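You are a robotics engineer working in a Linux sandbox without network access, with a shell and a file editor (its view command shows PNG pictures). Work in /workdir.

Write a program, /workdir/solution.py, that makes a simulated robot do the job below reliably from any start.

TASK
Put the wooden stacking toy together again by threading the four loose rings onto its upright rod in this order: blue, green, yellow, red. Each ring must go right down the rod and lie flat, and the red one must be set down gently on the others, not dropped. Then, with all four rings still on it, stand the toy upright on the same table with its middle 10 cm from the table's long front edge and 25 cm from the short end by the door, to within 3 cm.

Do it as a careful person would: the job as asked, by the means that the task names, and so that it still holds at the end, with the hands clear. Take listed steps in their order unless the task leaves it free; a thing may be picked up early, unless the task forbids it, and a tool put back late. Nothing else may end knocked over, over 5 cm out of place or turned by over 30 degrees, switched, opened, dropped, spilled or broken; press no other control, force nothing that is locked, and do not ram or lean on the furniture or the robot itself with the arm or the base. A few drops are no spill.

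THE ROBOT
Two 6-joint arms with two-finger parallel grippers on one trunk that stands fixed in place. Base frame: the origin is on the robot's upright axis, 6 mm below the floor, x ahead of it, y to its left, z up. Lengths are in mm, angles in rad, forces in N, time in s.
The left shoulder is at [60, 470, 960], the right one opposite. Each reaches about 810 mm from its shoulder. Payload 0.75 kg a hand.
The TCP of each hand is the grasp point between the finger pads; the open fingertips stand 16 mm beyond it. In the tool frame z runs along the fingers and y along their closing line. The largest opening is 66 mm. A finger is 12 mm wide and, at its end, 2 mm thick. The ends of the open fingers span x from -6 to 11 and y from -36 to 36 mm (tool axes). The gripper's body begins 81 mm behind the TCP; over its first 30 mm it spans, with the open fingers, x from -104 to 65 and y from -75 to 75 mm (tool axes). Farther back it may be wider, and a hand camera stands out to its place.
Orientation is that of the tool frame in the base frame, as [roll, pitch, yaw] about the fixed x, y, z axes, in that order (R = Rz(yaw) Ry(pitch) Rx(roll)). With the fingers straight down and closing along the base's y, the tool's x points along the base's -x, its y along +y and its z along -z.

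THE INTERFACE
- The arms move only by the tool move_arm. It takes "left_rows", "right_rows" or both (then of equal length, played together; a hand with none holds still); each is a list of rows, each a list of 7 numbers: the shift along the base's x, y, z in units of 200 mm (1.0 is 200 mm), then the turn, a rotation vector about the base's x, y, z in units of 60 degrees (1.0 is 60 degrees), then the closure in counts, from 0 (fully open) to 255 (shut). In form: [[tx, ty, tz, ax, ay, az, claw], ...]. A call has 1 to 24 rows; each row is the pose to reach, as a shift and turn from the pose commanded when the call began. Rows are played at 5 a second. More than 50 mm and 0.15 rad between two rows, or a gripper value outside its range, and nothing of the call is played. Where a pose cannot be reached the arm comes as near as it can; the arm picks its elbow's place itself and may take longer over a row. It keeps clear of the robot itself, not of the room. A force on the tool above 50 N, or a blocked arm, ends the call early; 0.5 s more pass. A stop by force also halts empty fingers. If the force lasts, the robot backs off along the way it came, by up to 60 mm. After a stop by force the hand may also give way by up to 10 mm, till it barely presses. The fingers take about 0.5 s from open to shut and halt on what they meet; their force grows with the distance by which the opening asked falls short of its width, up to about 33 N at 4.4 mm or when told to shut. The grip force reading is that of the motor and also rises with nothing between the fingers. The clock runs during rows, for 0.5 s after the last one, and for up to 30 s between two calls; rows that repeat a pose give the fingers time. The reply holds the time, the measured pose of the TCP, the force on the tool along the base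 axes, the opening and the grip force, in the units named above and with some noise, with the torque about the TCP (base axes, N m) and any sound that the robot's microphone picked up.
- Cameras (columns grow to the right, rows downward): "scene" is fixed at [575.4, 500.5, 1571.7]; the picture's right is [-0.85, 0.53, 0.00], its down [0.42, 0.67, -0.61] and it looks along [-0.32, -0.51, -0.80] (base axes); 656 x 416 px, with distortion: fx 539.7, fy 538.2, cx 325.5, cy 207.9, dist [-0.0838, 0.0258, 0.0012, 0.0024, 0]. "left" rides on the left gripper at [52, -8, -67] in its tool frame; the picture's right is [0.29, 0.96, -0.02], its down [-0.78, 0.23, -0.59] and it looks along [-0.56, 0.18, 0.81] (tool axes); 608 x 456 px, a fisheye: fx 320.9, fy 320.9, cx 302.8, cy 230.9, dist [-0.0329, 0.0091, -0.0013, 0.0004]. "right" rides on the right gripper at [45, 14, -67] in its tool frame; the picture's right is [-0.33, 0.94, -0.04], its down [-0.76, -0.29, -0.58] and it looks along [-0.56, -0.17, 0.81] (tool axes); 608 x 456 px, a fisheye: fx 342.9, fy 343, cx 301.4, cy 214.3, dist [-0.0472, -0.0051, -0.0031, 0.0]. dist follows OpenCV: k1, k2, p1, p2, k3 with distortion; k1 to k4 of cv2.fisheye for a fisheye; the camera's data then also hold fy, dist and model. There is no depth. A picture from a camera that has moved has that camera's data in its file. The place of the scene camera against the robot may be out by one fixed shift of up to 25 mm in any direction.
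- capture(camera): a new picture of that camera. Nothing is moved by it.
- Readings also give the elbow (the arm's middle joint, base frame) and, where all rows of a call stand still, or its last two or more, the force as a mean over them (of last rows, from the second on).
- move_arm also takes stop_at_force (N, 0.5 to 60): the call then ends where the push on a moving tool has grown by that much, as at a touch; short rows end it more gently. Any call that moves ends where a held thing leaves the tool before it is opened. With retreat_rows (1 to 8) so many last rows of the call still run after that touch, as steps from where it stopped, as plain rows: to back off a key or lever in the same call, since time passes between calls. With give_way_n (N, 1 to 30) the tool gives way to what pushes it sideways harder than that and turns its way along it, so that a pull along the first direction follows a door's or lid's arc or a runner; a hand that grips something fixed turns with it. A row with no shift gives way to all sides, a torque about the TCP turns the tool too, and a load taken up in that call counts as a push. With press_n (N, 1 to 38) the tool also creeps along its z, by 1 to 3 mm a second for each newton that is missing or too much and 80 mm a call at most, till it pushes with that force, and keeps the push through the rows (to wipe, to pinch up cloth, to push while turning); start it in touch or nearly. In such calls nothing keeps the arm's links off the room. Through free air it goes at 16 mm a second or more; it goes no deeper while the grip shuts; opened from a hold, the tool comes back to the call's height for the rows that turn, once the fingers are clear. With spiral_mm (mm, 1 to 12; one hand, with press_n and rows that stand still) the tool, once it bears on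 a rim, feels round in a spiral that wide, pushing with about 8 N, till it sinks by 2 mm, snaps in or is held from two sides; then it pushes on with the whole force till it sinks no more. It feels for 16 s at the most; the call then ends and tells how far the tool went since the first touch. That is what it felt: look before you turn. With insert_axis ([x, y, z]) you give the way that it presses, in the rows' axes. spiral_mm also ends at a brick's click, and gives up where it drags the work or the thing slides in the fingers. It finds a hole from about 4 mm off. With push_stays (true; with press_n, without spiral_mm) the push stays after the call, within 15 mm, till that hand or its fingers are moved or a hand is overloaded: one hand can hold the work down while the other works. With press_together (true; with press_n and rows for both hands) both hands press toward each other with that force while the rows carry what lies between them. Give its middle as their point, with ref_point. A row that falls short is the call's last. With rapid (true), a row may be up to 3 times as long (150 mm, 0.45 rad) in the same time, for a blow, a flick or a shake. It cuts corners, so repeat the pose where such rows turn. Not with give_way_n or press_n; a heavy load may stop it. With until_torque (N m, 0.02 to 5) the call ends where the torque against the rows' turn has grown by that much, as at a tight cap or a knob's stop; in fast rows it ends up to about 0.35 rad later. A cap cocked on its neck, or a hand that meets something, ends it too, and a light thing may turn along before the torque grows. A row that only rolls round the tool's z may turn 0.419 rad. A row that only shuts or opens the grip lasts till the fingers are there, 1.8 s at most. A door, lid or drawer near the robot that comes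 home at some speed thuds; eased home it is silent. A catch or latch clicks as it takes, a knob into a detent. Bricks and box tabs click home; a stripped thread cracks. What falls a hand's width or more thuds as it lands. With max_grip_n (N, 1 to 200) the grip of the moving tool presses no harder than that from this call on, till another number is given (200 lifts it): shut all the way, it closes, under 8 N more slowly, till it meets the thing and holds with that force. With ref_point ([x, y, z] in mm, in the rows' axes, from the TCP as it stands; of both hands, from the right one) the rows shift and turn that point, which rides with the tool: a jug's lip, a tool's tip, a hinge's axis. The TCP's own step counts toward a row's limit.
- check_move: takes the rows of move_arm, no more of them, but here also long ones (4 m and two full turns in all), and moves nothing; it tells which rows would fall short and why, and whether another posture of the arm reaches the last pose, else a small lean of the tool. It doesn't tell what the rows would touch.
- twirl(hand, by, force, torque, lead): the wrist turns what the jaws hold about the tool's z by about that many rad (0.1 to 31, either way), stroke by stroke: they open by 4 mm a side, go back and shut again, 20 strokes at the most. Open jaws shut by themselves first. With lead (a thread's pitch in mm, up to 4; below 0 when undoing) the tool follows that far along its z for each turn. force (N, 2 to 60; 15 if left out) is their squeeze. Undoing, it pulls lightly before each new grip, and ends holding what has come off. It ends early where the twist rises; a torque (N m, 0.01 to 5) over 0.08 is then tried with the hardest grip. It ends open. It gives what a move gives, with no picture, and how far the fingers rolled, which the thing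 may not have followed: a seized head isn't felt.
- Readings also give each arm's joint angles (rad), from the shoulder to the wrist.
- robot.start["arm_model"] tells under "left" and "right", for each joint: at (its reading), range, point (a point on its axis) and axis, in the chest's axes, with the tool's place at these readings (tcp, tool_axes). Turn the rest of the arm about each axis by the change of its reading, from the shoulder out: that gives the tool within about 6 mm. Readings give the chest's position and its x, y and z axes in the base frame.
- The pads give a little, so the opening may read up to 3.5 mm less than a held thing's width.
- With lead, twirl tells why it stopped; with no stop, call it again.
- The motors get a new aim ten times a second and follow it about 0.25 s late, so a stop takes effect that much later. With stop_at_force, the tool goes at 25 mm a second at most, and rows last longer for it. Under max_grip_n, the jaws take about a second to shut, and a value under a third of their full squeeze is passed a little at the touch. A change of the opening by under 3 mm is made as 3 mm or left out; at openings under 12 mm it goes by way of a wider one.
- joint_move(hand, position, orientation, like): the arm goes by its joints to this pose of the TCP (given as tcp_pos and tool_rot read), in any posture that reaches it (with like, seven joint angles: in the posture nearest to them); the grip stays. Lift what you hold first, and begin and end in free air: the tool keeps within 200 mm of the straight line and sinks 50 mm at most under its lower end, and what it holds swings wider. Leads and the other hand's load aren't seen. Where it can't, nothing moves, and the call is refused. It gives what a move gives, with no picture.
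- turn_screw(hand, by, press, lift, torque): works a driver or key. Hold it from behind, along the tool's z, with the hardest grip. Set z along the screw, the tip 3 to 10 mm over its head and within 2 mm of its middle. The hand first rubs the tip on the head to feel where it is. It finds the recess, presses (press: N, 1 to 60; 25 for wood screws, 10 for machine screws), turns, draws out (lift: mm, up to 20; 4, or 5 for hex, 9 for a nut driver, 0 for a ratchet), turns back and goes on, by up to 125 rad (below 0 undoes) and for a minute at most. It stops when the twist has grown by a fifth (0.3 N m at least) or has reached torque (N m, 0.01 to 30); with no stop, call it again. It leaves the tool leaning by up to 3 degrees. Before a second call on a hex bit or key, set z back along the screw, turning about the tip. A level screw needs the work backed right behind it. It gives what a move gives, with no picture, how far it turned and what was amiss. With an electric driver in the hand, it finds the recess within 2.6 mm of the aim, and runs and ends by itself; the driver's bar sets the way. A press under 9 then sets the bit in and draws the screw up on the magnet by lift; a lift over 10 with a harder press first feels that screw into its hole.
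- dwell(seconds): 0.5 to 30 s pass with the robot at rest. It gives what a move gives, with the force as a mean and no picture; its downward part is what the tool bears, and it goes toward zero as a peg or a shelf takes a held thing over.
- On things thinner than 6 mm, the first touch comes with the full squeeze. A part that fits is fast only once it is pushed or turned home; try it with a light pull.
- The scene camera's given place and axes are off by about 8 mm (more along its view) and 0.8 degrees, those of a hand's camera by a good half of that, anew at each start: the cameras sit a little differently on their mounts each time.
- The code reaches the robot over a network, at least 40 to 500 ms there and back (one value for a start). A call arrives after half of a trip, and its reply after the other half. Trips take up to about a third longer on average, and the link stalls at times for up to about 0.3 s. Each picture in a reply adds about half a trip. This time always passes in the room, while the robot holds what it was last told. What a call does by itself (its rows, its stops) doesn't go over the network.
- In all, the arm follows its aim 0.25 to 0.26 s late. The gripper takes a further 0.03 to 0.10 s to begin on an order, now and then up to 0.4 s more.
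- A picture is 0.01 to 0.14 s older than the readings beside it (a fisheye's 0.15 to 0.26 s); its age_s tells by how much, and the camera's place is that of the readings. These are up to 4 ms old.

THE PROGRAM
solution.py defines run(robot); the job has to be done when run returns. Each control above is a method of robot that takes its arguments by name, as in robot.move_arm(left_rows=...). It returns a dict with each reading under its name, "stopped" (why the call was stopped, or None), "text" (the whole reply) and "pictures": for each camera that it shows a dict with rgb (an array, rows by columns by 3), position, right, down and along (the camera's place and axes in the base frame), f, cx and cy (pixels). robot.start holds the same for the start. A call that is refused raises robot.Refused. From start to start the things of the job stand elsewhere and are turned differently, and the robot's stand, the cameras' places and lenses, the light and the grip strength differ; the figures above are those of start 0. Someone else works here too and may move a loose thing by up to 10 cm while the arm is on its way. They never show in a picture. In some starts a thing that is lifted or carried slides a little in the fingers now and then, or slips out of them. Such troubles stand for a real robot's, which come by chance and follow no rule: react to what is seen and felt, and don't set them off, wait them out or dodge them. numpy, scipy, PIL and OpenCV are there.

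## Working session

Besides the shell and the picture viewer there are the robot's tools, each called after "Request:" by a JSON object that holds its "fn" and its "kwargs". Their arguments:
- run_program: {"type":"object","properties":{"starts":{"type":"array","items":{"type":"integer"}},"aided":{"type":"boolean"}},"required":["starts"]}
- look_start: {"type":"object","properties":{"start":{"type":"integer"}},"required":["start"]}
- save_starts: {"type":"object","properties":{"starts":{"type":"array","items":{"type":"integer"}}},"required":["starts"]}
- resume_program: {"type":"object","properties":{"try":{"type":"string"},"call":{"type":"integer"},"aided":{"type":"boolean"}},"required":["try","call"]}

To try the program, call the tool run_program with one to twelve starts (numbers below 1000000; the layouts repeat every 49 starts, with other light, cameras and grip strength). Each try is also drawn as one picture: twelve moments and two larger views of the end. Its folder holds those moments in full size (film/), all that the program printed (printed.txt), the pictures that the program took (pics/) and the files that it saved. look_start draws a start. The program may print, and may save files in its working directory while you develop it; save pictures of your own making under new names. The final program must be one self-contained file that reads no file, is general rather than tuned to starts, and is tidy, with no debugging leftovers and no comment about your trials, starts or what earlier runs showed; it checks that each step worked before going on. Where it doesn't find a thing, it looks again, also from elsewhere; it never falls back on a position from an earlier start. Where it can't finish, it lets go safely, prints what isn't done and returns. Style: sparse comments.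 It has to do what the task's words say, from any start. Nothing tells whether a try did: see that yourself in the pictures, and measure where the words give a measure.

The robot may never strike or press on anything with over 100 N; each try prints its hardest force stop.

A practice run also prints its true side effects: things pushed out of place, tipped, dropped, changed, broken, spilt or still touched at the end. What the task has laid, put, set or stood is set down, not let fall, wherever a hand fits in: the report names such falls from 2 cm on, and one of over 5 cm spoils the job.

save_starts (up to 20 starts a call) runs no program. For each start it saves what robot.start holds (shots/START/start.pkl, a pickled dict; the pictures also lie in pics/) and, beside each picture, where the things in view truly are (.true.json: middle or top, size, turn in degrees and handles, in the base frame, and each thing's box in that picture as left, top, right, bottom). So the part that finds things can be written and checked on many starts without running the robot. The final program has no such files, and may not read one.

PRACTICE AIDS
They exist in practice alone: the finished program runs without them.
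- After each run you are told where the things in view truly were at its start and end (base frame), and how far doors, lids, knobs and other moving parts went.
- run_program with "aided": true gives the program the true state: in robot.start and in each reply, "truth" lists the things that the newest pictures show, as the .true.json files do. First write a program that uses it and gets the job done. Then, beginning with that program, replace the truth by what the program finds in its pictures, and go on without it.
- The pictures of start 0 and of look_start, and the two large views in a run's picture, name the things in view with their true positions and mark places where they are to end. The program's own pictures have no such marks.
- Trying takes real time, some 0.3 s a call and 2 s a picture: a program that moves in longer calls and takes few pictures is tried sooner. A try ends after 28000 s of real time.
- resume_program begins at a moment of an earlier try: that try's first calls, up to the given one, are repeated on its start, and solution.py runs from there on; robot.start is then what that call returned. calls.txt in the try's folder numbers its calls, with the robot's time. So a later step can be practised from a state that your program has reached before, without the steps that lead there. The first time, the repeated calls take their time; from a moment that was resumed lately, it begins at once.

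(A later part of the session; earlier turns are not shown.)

```bash
cd /workdir/dev && ls && cat build.sh && wc -l p*.py && cat p1_base.py && cat p2_arm.py
```

```text
a1.py
a10.py
a11.py
a2.py
a3.py
a4.py
a5.py
a6.py
a7.py
a8.py
a9.py
build.sh
common.py
e1.py
e2.py
e3.py
e4.py
e5.py
e6.py
e7.py
ed.py
env.py
exp1.py
exp2.py
exp3.py
exp4.py
exp5.py
exp_base.py
held.py
jl.py
kin.py
lib.py
m_left0.png
m_left1.png
m_left2.png
m_left3.png
m_right0.png
m_right1.png
m_right2.png
m_right3.png
m_scene0.png
m_scene1.png
m_scene2.png
m_scene3.png
mont.py
o1.txt
o2.txt
p1_base.py
p2_arm.py
p3_view.py
p4_world.py
p5_job.py
poses.pkl
prog.py
rec.py
rel.py
replay.py
score.py
show.py
t1.py
t10.py
t11.py
t12.py
t13.py
t14.py
t2.py
t3.py
t4.py
t5.py
t6.py
t7.py
t8.py
t9.py
t_scene.py
trace.py
track.py
vis0.py
z.png
z1.png
#!/bin/sh
cd /workdir/dev; cat p1_base.py p3_view.py p2_arm.py p4_world.py p5_job.py > prog.py
if [ "$1" = final ]; then cp prog.py ../solution.py; else cat prog.py trace.py > ../solution.py; fi
python3 -m py_compile ../solution.py && wc -l prog.py
   106 p1_base.py
   188 p2_arm.py
   227 p3_view.py
   258 p4_world.py
   519 p5_job.py
  1295 prog.py
  2593 total
"""Thread the four rings onto the stacking toy, then stand the toy at its place on the table."""
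import copy
import itertools
import time

import cv2
import numpy as np
from scipy.spatial.transform import Rotation

ORDER = ("blue", "green", "yellow", "red")
GOAL = np.array([250.0, 100.0])  # from the short end, from the front edge
UP = np.array([0.0, 0.0, 1.0])

# Proportions of the toy in mm; its actual size is measured.
RADIUS = {"blue": 51.7, "green": 45.3, "yellow": 39.5, "red": 27.5, "toy": 55.2}
THICK, RIM, HOLE, HOLE_RIM = 21.0, 8.2, 13.1, 2.5
BASE_LOW, BASE_TOP, BASE_RIM = 7.0, 12.5, 2.5
ROD, ROD_TOP, ROD_RIM = 9.4, 131.3, 5.0
WEIGHT = {"blue": 0.1, "green": 0.08, "yellow": 0.06, "red": 0.03, "toy": 0.45}  # kg, roughly

TIP = np.array([3.0, 0.0, 16.8])  # middle of the fingertips in the tool frame
JOINTS = [0, 1, 3, 4, 5, 6]
OPEN = 66.0
REACH = 592.0  # of the wrist, from the shoulder
DECK_FRONT, DECK_TOP = 195.0, 835.0  # the robot's own deck


class Trouble(Exception):
    """A step did not work out."""


class Unseen(Trouble):
    """A thing is not where it was thought to be."""


class Lost(Exception):
    """The job cannot be finished."""


def title(name):
    return name if name == "toy" else f"{name} ring"


def unit(v):
    return v / (np.linalg.norm(v, axis=-1, keepdims=True) + 1e-12)


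def turn(rotvec):
    return cv2.Rodrigues(np.asarray(rotvec, float))[0]


def rotvec_of(R):
    return Rotation.from_matrix(R).as_rotvec()


def heading(angle):
    return np.stack([np.cos(angle), np.sin(angle), np.zeros_like(angle, float)], -1)


def bearing(v):
    return np.arctan2(v[1], v[0])


def apart(a, b):
    return np.linalg.norm((np.asarray(a) - b)[..., :2], axis=-1)


def at_height(p, z):
    return np.array([p[0], p[1], z])


def around(n):
    return heading(np.linspace(0, 2 * np.pi, n, endpoint=False))


def disc(centre, radius, step):
    t = np.arange(-(radius // step), radius // step + 1) * step
    grid = np.stack(np.meshgrid(t, t, [0.0]), -1).reshape(-1, 3)
    return centre + grid[apart(grid, 0) <= radius]


def levelled(R, up):
    """R after the least turn that makes its own direction up point upward."""
    axis = np.cross(R @ up, UP)
    return turn(unit(axis) * angle_between(R @ up, UP)) @ R


def angle_between(a, b):
    return np.arctan2(np.linalg.norm(np.cross(a, b)), a @ b)


def between(start, end, step, swing):
    """Evenly spaced poses after start, up to end, at most step mm and swing rad apart."""
    shift, rotvec = end[0] - start[0], rotvec_of(end[1] @ start[1].T)
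    n = int(max(np.linalg.norm(shift) / step, np.linalg.norm(rotvec) / swing)) + 1
    return [(start[0] + shift * k / n, turn(rotvec * k / n) @ start[1]) for k in range(1, n + 1)]


def pointing(azimuth, tilt):
    """Tool axes with the fingers down, swung by tilt toward the azimuth, closing across it."""
    d = heading(azimuth)
    z = d * np.sin(tilt) - UP * np.cos(tilt)
    x = -d * np.cos(tilt) - UP * np.sin(tilt)
    return np.column_stack([x, np.cross(z, x), z])


class Arm:
    """One arm. Poses are true ones: the readings plus the joint offsets found by the cameras."""

    def __init__(self, robot, side):
        self.robot, self.side = robot, side
        model = robot.start["arm_model"][side]
        chest = np.round(robot.start["chest position"])
        self.zero = np.array(model["at"])[JOINTS]
        self.limits = np.array(model["range"])[JOINTS]
        self.points = np.array(model["point"])[JOINTS] + chest
        self.axes = unit(np.array(model["axis"])[JOINTS])
        self.tcp = np.array(model["tcp"]) + chest
        self.tool = Rotation.from_matrix(np.array(model["tool_axes"]).T).as_matrix()
        self.shoulder = self.points[1]
        self.hand_length = np.linalg.norm(self.tcp - self.points[4])
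        self.calibrated = False
        self.errors = np.zeros(9)  # joint offsets, then the camera's turn about the fingertips
        self.offsets = self.errors[:6]
        self.sense = np.zeros(6)
        self.trim = np.zeros((2, 6))
        self.grip = None
        self.claw = 0.0
        self.synced = False
        self.read(robot.start)
        self.command = p, R = self.pose
        camera = View(robot.start["pictures"][side])
        self.told_mount = self.camera_at, self.camera_axes = (camera.p - p) @ R, R.T @ camera.R

    def read(self, reply):
        R = Rotation.from_euler("xyz", reply[f"{self.side}_tool_rot"]).as_matrix()
        self.q = self.ik(reply[f"{self.side}_tcp_pos"], R, np.array(reply[f"{self.side}_joint angles"])[JOINTS])
        self.width = reply[f"{self.side}_gripper_width"]

    @property
    def pose(self):
        return self.fk(self.q + self.offsets)[:2]

    def fk(self, q):
        R, t, points, axes = np.eye(3), np.zeros(3), [], []
        for point, axis, angle in zip(self.points, self.axes, q - self.zero):
            points.append(R @ point + t)
            axes.append(R @ axis)
            R = R @ turn(axis * angle)
            t = points[-1] - R @ point
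        return R @ self.tcp + t, R @ self.tool, np.array(points), np.array(axes)

    def ik(self, p, R, q):
        q = np.array(q, float)
        for _ in range(60):
            at, axes_now, points, axes = self.fk(q)
            error = np.r_[p - at, 200 * rotvec_of(R @ axes_now.T)]
            if np.abs(error).max() < 0.01:
                break
            J = np.vstack([np.cross(axes, at - points).T, 200 * axes.T])
            step = np.linalg.solve(J.T @ J + 4 * np.eye(6), J.T @ error)
            q += step * min(1.0, 0.25 / np.abs(step).max())
            q[2] = max(q[2], 0.1)
        return q

    def lag(self, q):
        """How far each joint rests from its command: sag under gravity, and friction."""
        p, R, points, axes = self.fk(q)
        load = WEIGHT[self.grip.name] if self.grip else 0.0
        masses = [(points[2], 0.8, 1), (points[4], 0.5, 2), (p - 100 * R[:, 2], 0.8, 4), (p, load, 4)]
        torque = sum(-9.81e-3 * kg * np.cross(axes, at - points)[:, 2] * (np.arange(6) <= last)
                     for at, kg, last in masses)
        sag = torque * [0, 3.1, 1.8, 5.8, 6.5, 0]
        friction = np.array([3.2, 2.5 * abs(torque[1]), 7.5, 3.3, 4.8, 3.9])
        return (sag - self.sense * friction) / 1000 + self.trim[(self.sense > 0) * 1, np.arange(6)]

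    def within_reach(self, p, R):
        """p, drawn in toward the shoulder if the arm is too short for it."""
        wrist = p - self.hand_length * R[:, 2] - self.shoulder
        excess = apart(wrist, 0) - np.sqrt(max(REACH ** 2 - wrist[2] ** 2, 0))
        return p - heading(bearing(wrist)) * max(excess, 0)

    def reaches(self, p, R):
        if apart(self.within_reach(p, R), p) > 0.1:
            return False
        q = self.ik(p, R, self.zero)
        margin = 0.035 + np.abs(self.offsets)
        inside = (q > self.limits[:, 0] + margin) & (q < self.limits[:, 1] - margin)
        return inside.all() and q[4] > 0.3 and np.linalg.norm(self.fk(q)[0] - p) < 1

    def command_for(self, q):
        return self.fk(q - self.offsets - self.lag(q))[:2]

    def sync(self):
        """Give the arm a known command where it stands, since rows count from the last command."""
        p, R = self.command_for(self.q + self.offsets)
        try:
            reply = self.robot.joint_move(hand=self.side, position=p.tolist(), like=np.insert(self.q, 2, 0).tolist(),
                                          orientation=Rotation.from_matrix(R).as_euler("xyz").tolist())
        except self.robot.Refused:
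            return
        self.read(reply)
        self.command, self.synced = (p, R), not reply["stopped"]

    def play(self, waypoints):
        poses = []
        for before, after in zip([self.command] + waypoints, waypoints):
            poses += between(before, after, 48.0, 0.145)
        for i in range(0, len(poses), 24):
            (p0, R0), part = self.command, poses[i:i + 24]
            rows = [np.r_[(p - p0) / 200, rotvec_of(R @ R0.T) * 3 / np.pi, self.claw].tolist() for p, R in part]
            try:
                reply = self.robot.move_arm(**{f"{self.side}_rows": rows})
            except self.robot.Refused as refusal:
                self.synced = False
                raise Trouble(f"a move was refused ({refusal})")
            self.read(reply)
            self.command = part[-1]
            if reply["stopped"] or "out of reach" in reply["text"]:
                self.command, self.synced = self.fk(self.q)[:2], False
                raise Trouble(f"the {self.side} arm stopped short ({reply['stopped'] or 'out of reach'})")

    def go(self, p, R, step=35.0, free=True):
        """Move in a straight line, by step mm a row. Moves through free air also teach the joints' lag."""
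        if not self.synced:
            self.sync()
        path, commands = [self.q + self.offsets], []
        for pose in between(self.pose, (p, R), step, 0.11):
            path.append(self.ik(*pose, path[-1]))
            change = path[-1] - path[-2]
            self.sense = np.where(np.abs(change) > 7e-4, np.sign(change), self.sense)
            commands += [self.command_for(q) for q in path[len(commands):]]
        self.play(commands + commands[-1:])
        if free:
            error = self.q + self.offsets - path[-1]
            telling = (np.abs(self.q + self.offsets - path[0]) > 0.002) | (error * self.sense < 0)
            self.trim[(self.sense > 0) * 1, np.arange(6)] += 0.35 * np.clip(error, -0.006, 0.006) * telling
            np.clip(self.trim, -0.02, 0.02, out=self.trim)

    def settle(self, p, R, step=5.0):
        for _ in range(3):
            self.go(p, R, step)
            if np.linalg.norm((self.pose[0] - p) * [1, 1, 0.5]) < 1.6:
                break

    def open_to(self, width):
        self.claw = np.clip(255 * (1 - width / OPEN), 0, 255)
        self.play([self.command] * 3)

    def mount(self):
        R = turn(self.errors[6:])
        return TIP + R @ (self.camera_at - TIP), R @ self.camera_axes

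    def hull(self, width):
        """Points on the fingers, the gripper's body and the camera, in the tool frame."""
        fingers = [finger_corners(back, width + 22 * (back > 45), side) for back in range(0, 81, 10) for side in (-1, 1)]
        body = list(itertools.product(np.linspace(-104, 65, 9), np.linspace(-75, 75, 8), (-81, -115)))
        camera = np.array(list(itertools.product((-23, 0, 23), (-23, 0, 23), (-26, 2))))
        return np.vstack([*fingers, body, self.camera_at + camera @ self.camera_axes.T])

    def capture(self):
        time.sleep(0.5)
        view = View(self.robot.capture(camera=self.side)["pictures"][self.side])
        R = view.R @ self.told_mount[1].T
        view.arm, view.width = self, self.width
        view.q = self.q = self.ik(view.p - R @ self.told_mount[0], R, self.q)
        self.place(view)
        return view

    def place(self, view):
        """Set a picture's pose; gives its derivative by the arm's errors."""
        p, R, points, axes = self.fk(view.q + self.offsets)
        at, camera = self.mount()
        view.tool = p, R
        view.p, view.R = p + R @ at, R @ camera
        points, axes = np.vstack([points, [p + R @ TIP] * 3]), np.vstack([axes, R.T])
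        return np.vstack([np.cross(axes, view.p - points).T, axes.T])

    def find_fingers(self, views):
        """Correct the camera's place on the hand by where it sees the fingers."""
        still = copy.copy(views[0])
        still.rgb = np.mean([view.rgb for view in views], 0)
        still.p, still.R = self.mount()
        points, normals = finger_outline(still.width, still.p)
        across = np.arange(-12, 12.1, 1.0)
        shifts = np.stack(np.meshgrid(across, across, 2 * across), -1).reshape(-1, 3) @ still.R.T
        score = still.contrast("finger", shifts[:, None] + points, normals, 1.0).mean(1)
        fingers = still.fit(lambda eye: finger_outline(still.width, eye), shifts[score.argmax()], np.eye(3), 1.0,
                            [5, 5, 5, 1e-4, 1e-4, 1e-4], "finger", first=1.5)
        self.calibrated = fingers.matched > 0.7
        if self.calibrated:
            self.camera_at = self.camera_at - fingers.foot
```

```bash
cd /workdir/dev && cat p3_view.py
```

```text
def facing(points, along, eye, outward):
    """Normals of an edge as seen from the eye."""
    n = unit(np.cross(along, points - eye))
    return n * np.sign((n * outward).sum(-1, keepdims=True))


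def drum_outline(eye, radius, rim, low, high, spokes):
    """Silhouette (points, normals) of an upright cylinder with rounded rims."""
    hub = spokes * (radius - rim)
    out = ((eye - hub) * spokes).sum(-1, keepdims=True)
    hub = hub + UP * np.where(out > rim, low + rim, high - rim)
    rise = (eye - hub)[..., 2:]
    slope = np.arctan2(rise, out) - np.arccos(np.minimum(rim / np.hypot(out, rise), 1))
    normals = spokes * np.cos(slope) + UP * np.sin(slope)
    return hub + rim * normals, normals


def ring_outline(colour, eye, n=48):
    """Outer silhouette and the hole's rim, without the far side of that where it is seen at a slant."""
    spokes = around(n // 3)
    hub = spokes * (HOLE + HOLE_RIM) + UP * (THICK - HOLE_RIM)
    elevation = np.arctan2(eye[2] - hub[:, 2], ((eye - hub) * spokes).sum(-1))
    slope = np.minimum(elevation + np.pi / 2, np.pi)[:, None]
    hole = hub + HOLE_RIM * (spokes * np.cos(slope) + UP * np.sin(slope))
    inward = facing(hole, np.cross(UP, spokes), eye, -spokes)
    points, normals = drum_outline(eye, RADIUS[colour], RIM, 0, THICK, around(n))
    return np.vstack([points, hole[elevation < 2.4]]), np.vstack([normals, inward[elevation < 2.4]])


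def toy_outline(rings, eye):
    """Silhouette of the free part of the rod and, while it is bare, of the base; eye may be many places."""
    eye = eye[..., None, :]
    toward = np.arctan2(eye[..., 1], eye[..., 0])
    half = np.arccos(np.minimum(ROD / (apart(eye, 0) + 1e-6), 1))
    far = heading(toward + np.pi + (np.pi - half - 0.2) * np.linspace(-1, 1, 12))
    parts = [drum_outline(eye, ROD, ROD_RIM, ROD_TOP - 2 * ROD_RIM, ROD_TOP, far)]
    heights = np.linspace(BASE_TOP + rings * THICK + 5, ROD_TOP - 4, 12)[:, None]
    for side in (heading(toward - half), heading(toward + half)):
        parts.append((ROD * side + UP * heights, side + 0 * heights))
    if not rings:
        parts.append(drum_outline(eye, RADIUS["toy"], BASE_RIM, BASE_LOW, BASE_TOP, around(36)))
    return [np.concatenate(part, -2) for part in zip(*parts)]


def finger_corners(back, width, side):
    """Corners of a finger's section, that far behind its tip, in the tool frame."""
    return np.array([[x, side * (width / 2 + y), TIP[2] - back]
                     for x in (-1.95 - 0.353 * back, 7.92 + 0.204 * back)
                     for y in (0.096 * back, 1.87 + 0.424 * back)])


def finger_outline(width, eye):
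    points, normals = [], []
    for side in (-1, 1):
        tip, root = finger_corners(0, width, side), finger_corners(28, width, side)
        middle = (tip.mean(0) + root.mean(0)) / 2
        for a, b, n in ((tip[0], root[0], 10), (tip[0], tip[2], 5), (tip[3], root[3], 10)):
            points.append(a + (b - a) * np.linspace(0.12, 0.88, n)[:, None])
            normals.append(facing(points[-1], b - a, eye, points[-1] - middle))
    return np.vstack(points), np.vstack(normals)


def tint(rgb, colour):
    """How strongly pixels show a colour, whatever their brightness."""
    r, g, b = np.moveaxis(rgb, -1, 0)
    bright = np.maximum(np.maximum(r, g), b) + 25
    if colour == "finger":
        return -0.3 * np.log(bright)
    if colour == "blue":
        return np.maximum(np.minimum(b - r, 3 * (b - g)), 0) / bright
    if colour == "green":
        return np.maximum(np.minimum(g - r, 2 * (g - b)), 0) / bright
    if colour == "yellow":
        return np.maximum(np.minimum(r, g) - b - 0.5 * np.abs(r - g), 0) / bright
    return np.maximum(r - g - 0.5 * np.maximum(g - b, 0), 0) / bright


def glaring(rgb):
    return rgb[..., :2].min(-1) > 238


def sample(image, uv):
    flat = uv.reshape(-1, 2).astype(np.float32)
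    padded = np.resize(flat, (len(flat) // 1000 + 1, 1000, 2))
    values = cv2.remap(image, padded, None, cv2.INTER_LINEAR)
    return values.reshape(-1, *image.shape[2:])[:len(flat)].reshape(uv.shape[:-1] + image.shape[2:])


class View:
    """One picture with its lens and its pose p, R."""

    def __init__(self, picture):
        self.rgb = cv2.GaussianBlur(np.asarray(picture["rgb"], np.float32), (0, 0), 0.7)
        axes = np.column_stack([picture["right"], picture["down"], picture["along"]])
        self.p, self.R = np.array(picture["position"], float), Rotation.from_matrix(axes).as_matrix()
        self.f = np.array([picture["f"], picture.get("fy", picture["f"])])
        self.centre = np.array([picture["cx"], picture["cy"]])
        self.dist = np.r_[picture.get("dist", []), np.zeros(5)]
        self.fisheye = picture.get("model") == "fisheye"
        self.clear = np.zeros(self.rgb.shape[:2], np.uint8)
        self.clear[4:-4, 4:-4] = 1
        if self.fisheye:
            black = cv2.erode((self.rgb.max(-1) < 6).astype(np.uint8), np.ones((5, 5)))
            self.clear[cv2.dilate(black, np.ones((17, 17))) > 0] = 0
        self.arm = self.q = self.width = self.tool = None
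        self.marks = {}  # thing: its sighting

    def pixels(self, points):
        x, y, z = np.moveaxis(((points - self.p) @ self.R).astype(np.float32), -1, 0)
        k = self.dist.astype(np.float32)
        if self.fisheye:
            r = np.hypot(x, y) + 1e-6
            t = np.minimum(np.arctan2(r, z), 1.45)
            gain = t * (1 + t * t * (k[0] + t * t * (k[1] + t * t * (k[2] + t * t * k[3])))) / r
            u, v = x * gain, y * gain
        else:
            x, y = x / np.maximum(z, 1), y / np.maximum(z, 1)
            r2 = np.minimum(x * x + y * y, 1.2)
            gain = 1 + r2 * (k[0] + r2 * (k[1] + r2 * k[4]))
            u = x * gain + 2 * k[2] * x * y + k[3] * (r2 + 2 * x * x)
            v = y * gain + k[2] * (r2 + 2 * y * y) + 2 * k[3] * x * y
        return np.clip(np.stack([u, v], -1) * self.f + self.centre, -3000, 3000)

    def cover(self, points):
        hull = cv2.convexHull(self.pixels(points).astype(np.int32))
        cv2.fillConvexPoly(self.clear, hull, 0)
        cv2.polylines(self.clear, [hull], True, 0, 7)

    def cover_fingers(self):
        p, R = self.tool
        for side in (-1, 1):
            tip, waist, knuckle, root = (finger_corners(back, self.width, side) for back in (0, 40, 50, 80))
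            bulge = [0, 11 * side, 0]
            for part in ([tip, waist], [waist, knuckle + bulge, root, root + bulge]):
                self.cover(p + np.vstack(part) @ R.T)

    def shows(self, points, solids=()):
        """Which points are in the open: not behind a finger or an upright (foot, radius, height) cylinder."""
        seen = sample(self.clear, self.pixels(points)) > 0
        ray = self.p - points
        for foot, radius, height in solids:
            last = np.clip((foot[2] + height - points[..., 2]) / ray[..., 2], 0, 1)
            t = ((foot - points) * ray)[..., :2].sum(-1) / ((ray[..., :2] ** 2).sum(-1) + 1e-9)
            seen &= (apart(points + ray * np.clip(t, 0, last)[..., None], foot) > radius) | (last == 0)
        return seen

    def contrast(self, colour, points, normals, margin):
        field = tint(self.rgb, colour)
        inner, outer = (sample(field, self.pixels(points + s * margin * normals)) for s in (-1, 1))
        return np.clip((inner - outer) / 0.14, -0.5, 1)

    def alignment(self, points, normals, blur):
        """From 1 where the picture has an edge along the outline to -1 where it has one across."""
        smooth = cv2.GaussianBlur(self.rgb, (0, 0), 0.7)
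        gx, gy = (cv2.Sobel(smooth, -1, *d, scale=0.125) for d in ((1, 0), (0, 1)))
        xx, yy, xy = (cv2.GaussianBlur(g.sum(-1), (0, 0), blur) for g in (gx * gx, gy * gy, gx * gy))
        field = np.dstack([xx - yy, 2 * xy]) / (xx + yy + 6)[..., None]
        uv = self.pixels(points)
        u, v = np.moveaxis(unit(self.pixels(points + normals) - uv), -1, 0)
        return (sample(field, uv) * np.stack([u * u - v * v, 2 * u * v], -1)).sum(-1)

    def edges(self, points, normals, span, colour=None):
        """Seek the edge within span pixels of each point; gives its plane through the camera, and which were found."""
        steps = np.arange(-span, span + 0.01, 0.5)
        rays = unit(points - self.p)

        def strip(offset):
            bent = rays[:, None] + normals[:, None] * (steps + offset)[..., None] / self.f[0]
            return sample(self.rgb, self.pixels(self.p + 500 * bent))

        power = np.linalg.norm(strip(0.5) - strip(-0.5), axis=-1)
        if colour:
            gloss = 1.5 + 2 * self.f[0] / np.linalg.norm(points - self.p, axis=1, keepdims=True)
            inner, outer = (np.max([tint(strip(offset), colour) for offset in offsets], 0)
                            for offsets in ((-2, -gloss, -1.6 * gloss), (2, 1 + gloss / 2)))
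            power *= np.clip(4 * (inner - outer), 0.3 * glaring(strip(-gloss)), 1)
        best = np.clip(power.argmax(1), 1, power.shape[1] - 2)
        a, b, c = (power[np.arange(len(best)), best + k] for k in (-1, 0, 1))
        shift = steps[best] + 0.25 * np.clip((a - c) / (a - 2 * b + c - 1e-6), -1, 1)
        hits = unit(rays + normals * shift[:, None] / self.f[0])
        planes = unit(normals - hits * (hits * normals).sum(-1, keepdims=True)) @ self.R * self.f[0]
        return planes, (b > 2.5) & (b >= a) & (b >= c)

    def misfit(self, points, planes):
        """Pixels from the points to their edges, and the gradient of that by the points."""
        rays = points - self.p
        slope = planes @ self.R.T / np.linalg.norm(rays, axis=1, keepdims=True)
        return (slope * rays).sum(1), slope

    def fit(self, outline, foot, axes, scale, slack, colour=None, solids=(), first=5.0):
        """Fit a thing's pose to its edges. Slack is how far its place (mm) and axes (rad) may be off."""
        change = np.zeros(6)
        per_mm = self.f[0] / np.linalg.norm(foot - self.p)
        for span in np.round(1.5 + per_mm * np.geomspace(first, 0.6, 5)):
            R = turn(change[3:]) @ axes
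            local, normals = outline((self.p - foot - change[:3]) @ R / scale)
            points = foot + change[:3] + local * scale @ R.T
            seen = self.shows(points, solids)
            planes, found = self.edges(points, normals @ R.T, span, colour)
            local, planes = local[seen & found], planes[seen & found]
            for _ in range(4):
                spokes = local * scale @ (turn(change[3:]) @ axes).T
                error, slope = self.misfit(foot + change[:3] + spokes, planes)
                J = np.hstack([slope, np.cross(spokes, slope)])
                weighted = J.T / (1 + (3 * error / span) ** 2)
                prior = np.diag(1 / np.square(slack))
                change -= np.linalg.solve(weighted @ J + prior, weighted @ error + prior @ change)
        good = np.abs(error) < 0.9 + 0.35 * per_mm
        washed_out = seen & ~found & glaring(sample(self.rgb, self.pixels(points)))
        return Sighting(foot + change[:3], turn(change[3:]) @ axes, local[good], planes[good],
                        seen.mean(), good.sum() / max(seen.sum() - 0.6 * washed_out.sum(), 1))


class Sighting:
    """A fitted pose with the edges that support it, the part of the outline in view and the part of that matched."""

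    def __init__(self, foot, axes, local, planes, seen, matched):
        self.foot, self.axes, self.local, self.planes = foot, axes, local, planes
        self.seen, self.matched = seen, matched
        self.usable = seen > 0.25 and matched > 0.55
        self.clear = seen > 0.45 and matched > 0.7


def best_of(sightings):
    return max((s for s in sightings if s.usable), key=lambda s: s.seen * s.matched ** 2, default=None)
```

```bash
cd /workdir/dev && cat p4_world.py
```

```text
class Thing:
    """A ring or the toy, for as long as it rests in one place, level mm above the table."""

    def __init__(self, name, at, level=0.0):
        self.name, self.xy, self.level = name, np.array(at[:2], float), level


class World:
    """Where everything is. All pictures of the hand cameras are fitted together with the arms' errors."""

    ARM_SPREAD = np.radians([1.0, 1.5, 1.5, 3.0, 2.0, 2.0, 0.5, 0.5, 0.3])
    USUAL_SHAPE, SHAPE_SPREAD = np.array([745.0, 1.02, 0.0]), np.array([40.0, 0.04, 0.004])
    VIEW_SPREAD = np.array([0.4, 0.4, 0.4, 0.002, 0.002, 0.002, 0.4])  # place, turn, edge bias in pixels

    def __init__(self, arms):
        self.arms = arms
        self.shape = self.USUAL_SHAPE.copy()  # the table's height, the toy's size and its stretch in height
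        self.things = {}
        self.stacked = 0
        self.views = []
        self.corner = self.sides = None

    @property
    def scale(self):
        return self.shape[1] + self.shape[2] * UP

    @property
    def top_ring(self):
        return ORDER[self.stacked - 1] if self.stacked else None

    def height(self, level):
        return self.shape[0] + level * self.scale[2]

    def radius(self, name):
        return RADIUS[name] * self.scale[0]

    def foot(self, thing):
        return at_height(thing.xy, self.height(thing.level))

    def where(self, name):
        return self.foot(self.things[name])

    def level(self, name):
        return BASE_TOP + THICK * ORDER.index(name) if name in ORDER[:self.stacked] else 0.0

    def times_seen(self, name):
        return sum(self.things.get(name) in view.marks for view in self.views)

    def on_table(self, uv):
        return at_height(self.corner, self.height(0)) + np.asarray(uv) @ self.sides

    def depth(self, points):
        """How far points lie behind the table's front edge; zero until that is known."""
        return 0 * points[..., 0] if self.corner is None else (points - self.corner) @ self.sides[1]

    def solids(self, but=None):
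        """Everything known as upright cylinders: foot, radius, height."""
        parts = [(name, RADIUS[name], THICK) for name in ORDER[self.stacked:]]
        parts += [("toy", RADIUS["toy"], BASE_TOP), ("toy", ROD, ROD_TOP)]
        parts += [("toy", RADIUS[name], self.level(name) + THICK) for name in ORDER[:self.stacked] if name != but]
        return [(self.where(name), radius * self.scale[0], top * self.scale[2])
                for name, radius, top in parts if name != but and name in self.things]

    def adjust(self, rounds):
        """Least squares over all sightings; gives the covariance and each thing's columns in it."""
        things = list(dict.fromkeys(thing for view in self.views for thing in view.marks))
        columns = {thing: [21 + 2 * i, 22 + 2 * i] for i, thing in enumerate(things)}
        spread = np.r_[self.ARM_SPREAD, self.ARM_SPREAD, self.SHAPE_SPREAD, np.full(2 * len(things), 300.0)]
        for _ in range(rounds):
            H = np.diag(spread ** -2.0)
            g = np.zeros(len(H))
            g[:21] = H[:21, :21] @ np.r_[self.arms[0].errors, self.arms[1].errors, self.shape - self.USUAL_SHAPE]
            for view in self.views:
                first = 9 * self.arms.index(view.arm)
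                used = np.r_[first:first + 9, 18:21, np.ravel([columns[thing] for thing in view.marks])]
                block = self.equations(view)
                H[np.ix_(used, used)] += block[:-1, :-1]
                g[used] += block[:-1, -1]
            step = np.linalg.solve(H, g)
            self.arms[0].errors -= step[:9]
            self.arms[1].errors -= step[9:18]
            self.shape -= step[18:21]
            for thing in things:
                thing.xy -= step[columns[thing]]
        for view in self.views:
            view.arm.place(view)
        return np.linalg.inv(H), columns

    def equations(self, view):
        """One picture's normal equations, with its own small errors eliminated."""
        by_arm, rows = view.arm.place(view), []
        for i, (thing, mark) in enumerate(view.marks.items()):
            points = self.foot(thing) + mark.local * self.scale
            error, slope = view.misfit(points, mark.planes)
            by_camera = -np.hstack([slope, np.cross(points - view.p, slope)])
            by_scale = slope * (mark.local + thing.level * UP)
            by_things = np.kron(np.eye(len(view.marks))[i], slope[:, :2])
            noise = 0.7 + 0.4 * np.linalg.norm(slope, axis=1, keepdims=True)
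            rows.append(np.column_stack([by_camera, np.ones(len(error)), by_camera @ by_arm, slope[:, 2],
                                         by_scale.sum(1), by_scale[:, 2], by_things, error]) / noise)
        N = np.vstack(rows).T @ np.vstack(rows)
        return N[7:, 7:] - N[7:, :7] @ np.linalg.solve(N[:7, :7] + np.diag(self.VIEW_SPREAD ** -2.0), N[:7, 7:])

    def record(self, view, sightings):
        """Enter a picture's sightings. One that disagrees with the last counts, if clear, as a thing moved."""
        if view in self.views:
            self.views.remove(view)
        view.marks = {Thing(name, mark.foot, self.level(name)): mark for name, mark in sightings.items() if mark}
        if not view.marks:
            return set()
        self.views.append(view)
        covariance, columns = self.adjust(2)
        known = [new for new in view.marks if self.things.get(new.name) in columns]

        def merit(group):
            D = np.zeros((2 * len(group), len(covariance)))
            for i, new in enumerate(group):
                D[[2 * i, 2 * i + 1], columns[new]] = 1
                D[[2 * i, 2 * i + 1], columns[self.things[new.name]]] = -1
            gap = np.ravel([new.xy - self.things[new.name].xy for new in group])
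            return 14 * len(group) - gap @ np.linalg.solve(D @ covariance @ D.T + 0.1 * np.eye(len(gap)), gap)

        unmoved = max((group for n in range(len(known) + 1) for group in itertools.combinations(known, n)), key=merit)
        view.marks = {self.things[new.name] if new in unmoved else new: mark
                      for new, mark in view.marks.items() if new in unmoved or mark.clear}
        self.things.update({thing.name: thing for thing in view.marks})
        if not view.marks:
            self.views.pop()
        self.adjust(2)
        return {thing.name for thing in view.marks}

    def observe(self, view, doubt=2.0):
        """Find the known things in a hand camera's picture; gives the names of those seen."""
        view.arm.place(view)
        view.cover_fingers()
        grip, seen = view.arm.grip, set()
        if grip and grip.name != "toy" and self.sight_held(view, grip):
            seen.add(grip.name)
        sightings = {colour: self.sight_ring(view, colour, doubt)
                     for colour in ORDER[max(self.stacked - 1, 0):] if colour in self.things}
        if "toy" in self.things:
            sightings["toy"] = self.sight_toy(view, sightings.get(self.top_ring))
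        seen |= self.record(view, sightings)
        if self.top_ring in seen and apart(self.where("toy"), self.where(self.top_ring)) > 5:
            self.things["toy"] = Thing("toy", self.where(self.top_ring))
            seen.discard("toy")
        return seen

    def seek_ring(self, view, colour, grid, margin):
        """Where on the grid a ring's colour stands out best, and how well."""
        points, normals = ring_outline(colour, view.p - grid.mean(0), 24)
        points = grid[:, None] + points * self.scale
        seen = view.shows(points)
        score = (view.contrast(colour, points, normals, margin) * seen).sum(1) / (seen.sum(1) + 8)
        return grid[score.argmax()], score.max()

    def sight_ring(self, view, colour, doubt):
        """A ring at or near its last place; doubt is how far its height may be off."""
        slack = [10 + doubt, 10 + doubt, doubt, 0.001 * doubt, 0.001 * doubt, 0.001]
        marks = []
        for reach in (6, 135):
            foot, score = self.seek_ring(view, colour, disc(self.where(colour), reach, 3.0), 4.0)
            if score > 0.15:
                marks.append(view.fit(lambda eye: ring_outline(colour, eye), foot, np.eye(3), self.scale, slack,
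                                      colour, self.solids(but=colour)))
        return best_of(marks)

    def sight_held(self, view, grip):
        """Measure how a ring sits in the fingers, and mask it out."""
        p, R = view.tool
        outline = lambda eye: ring_outline(grip.name, eye)
        last, mark = (grip.foot, grip.axes), None
        for (foot, axes), first in ((last, 3.5), (grip.meant, 1.5), (grip.meant, 4.0), (last, 7.0), (last, 13.0)):
            new = view.fit(outline, p + R @ foot, R @ axes, self.scale, [5, 5, 5, 0.1, 0.1, 0.001], grip.name,
                           self.solids(), first)
            if new.usable and (not mark or new.matched > mark.matched + 0.08):
                mark = new
        grip.unseen = 0 if mark else grip.unseen + 1
        if mark:
            grip.foot, grip.axes = (mark.foot - p) @ R, R.T @ mark.axes
        foot, axes = p + R @ grip.foot, R @ grip.axes
        view.cover(foot + outline((view.p - foot) @ axes)[0] * self.scale @ axes.T)
        return mark

    def hangs(self, view, grip):
        """Whether a ring is still at the opened fingers, wedged on the one in its hole."""
        view.cover_fingers()
        p, R = view.tool
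        foot = p + R @ (grip.foot + [0, grip.side * (view.width - grip.width) / 2, 0])
        mark = view.fit(lambda eye: ring_outline(grip.name, eye), foot, R @ grip.axes, self.scale,
                        [4, 4, 4, 0.1, 0.1, 0.001], grip.name, first=4.0)
        return mark.usable and np.linalg.norm(mark.foot - foot) < 8

    def seek_toy(self, views, near, reach):
        """Where in these pictures the toy's outline fits best, and how well."""
        for step, blur in ((4.0, 2.0), (1.0, 0.8))[reach < 8:]:
            grid = disc(at_height(near, self.height(0)), reach, step)
            total = count = 0
            for view in views:
                points, normals = toy_outline(self.stacked, view.p - grid)
                points = grid[:, None] + points * self.scale
                seen = view.shows(points)
                total += (view.alignment(points, normals, blur) * seen).sum(1)
                count += seen.sum(1) + 10
            score = total / count
            for foot, radius, _ in self.solids(but="toy"):
                score[apart(grid, foot) < radius + 30] = -1
            near, reach = grid[score.argmax()], 6
        return near, score.max()

    def sight_toy(self, view, top_ring):
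        near = top_ring.foot if top_ring else self.where("toy")
        marks = []
        for reach in (4,) if self.stacked else (4, 135):
            foot, score = self.seek_toy([view], near, reach)
            if score > 0.25:
                marks.append(view.fit(lambda eye: toy_outline(self.stacked, eye), foot, np.eye(3), self.scale,
                                      [3, 3, 1, 0.003, 0.003, 0.001], None, self.solids(but="toy"), 2.0))
        return best_of(marks)

    def toy_shows(self, view):
        """Whether what shows of the toy's rim past a held ring agrees with its known place."""
        name = self.top_ring or "toy"
        foot = self.where(name)
        profile = (RIM, 0, THICK) if self.stacked else (BASE_RIM, BASE_LOW, BASE_TOP)
        points, normals = drum_outline(view.p - foot, RADIUS[name], *profile, around(120))
        points = foot + points * self.scale
        seen = view.shows(points)
        score = np.max([view.alignment(points + depth * normals, normals, 1.5) for depth in (-1.5, 0, 1.5)], 0)
        return seen.sum() < 6 or score[seen].mean() > 0.4

    def find_corner(self):
        """Fit the table's front edge and the short end beside the toy to the pictures; tells whether both stand out.

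        From beyond an edge the table's side shows as well, so pictures from above the table count most.
        """
        toy = self.where("toy")
        yaws, gaps = np.radians(np.arange(-125.0, -10.0)), np.arange(10.0, 280.0, 2.5)
        along, inward = heading(yaws)[:, None, None], heading(yaws + np.pi / 2)[:, None, None]
        scores = []
        for way, across, length in ((along, inward, 380), (inward, along, 200)):
            points = toy - across * gaps[:, None, None] + way * np.linspace(0, length, 20)[:, None]
            total, count = 0, 10
            for view in self.views:
                weight = view.shows(points) * np.where(((view.p - points) * across).sum(-1) > -15, 1, 0.2)
                inner, outer = (sample(view.rgb, view.pixels(points + 2.5 * s * across)) for s in (1, -1))
                step = np.linalg.norm(inner - outer, axis=-1)
                total += (weight * step / (step + 25)).sum(-1)
                count += weight.sum(-1)
            scores.append(total / count)
        best = (scores[0].max(1) + scores[1].max(1)).argmax()
        if min(score[best].max() for score in scores) < 0.3:
            return False
        self.sides = heading(yaws[best] + np.array([0, np.pi / 2]))
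        self.corner = toy - gaps[[scores[1][best].argmax(), scores[0][best].argmax()]] @ self.sides
        return True
```

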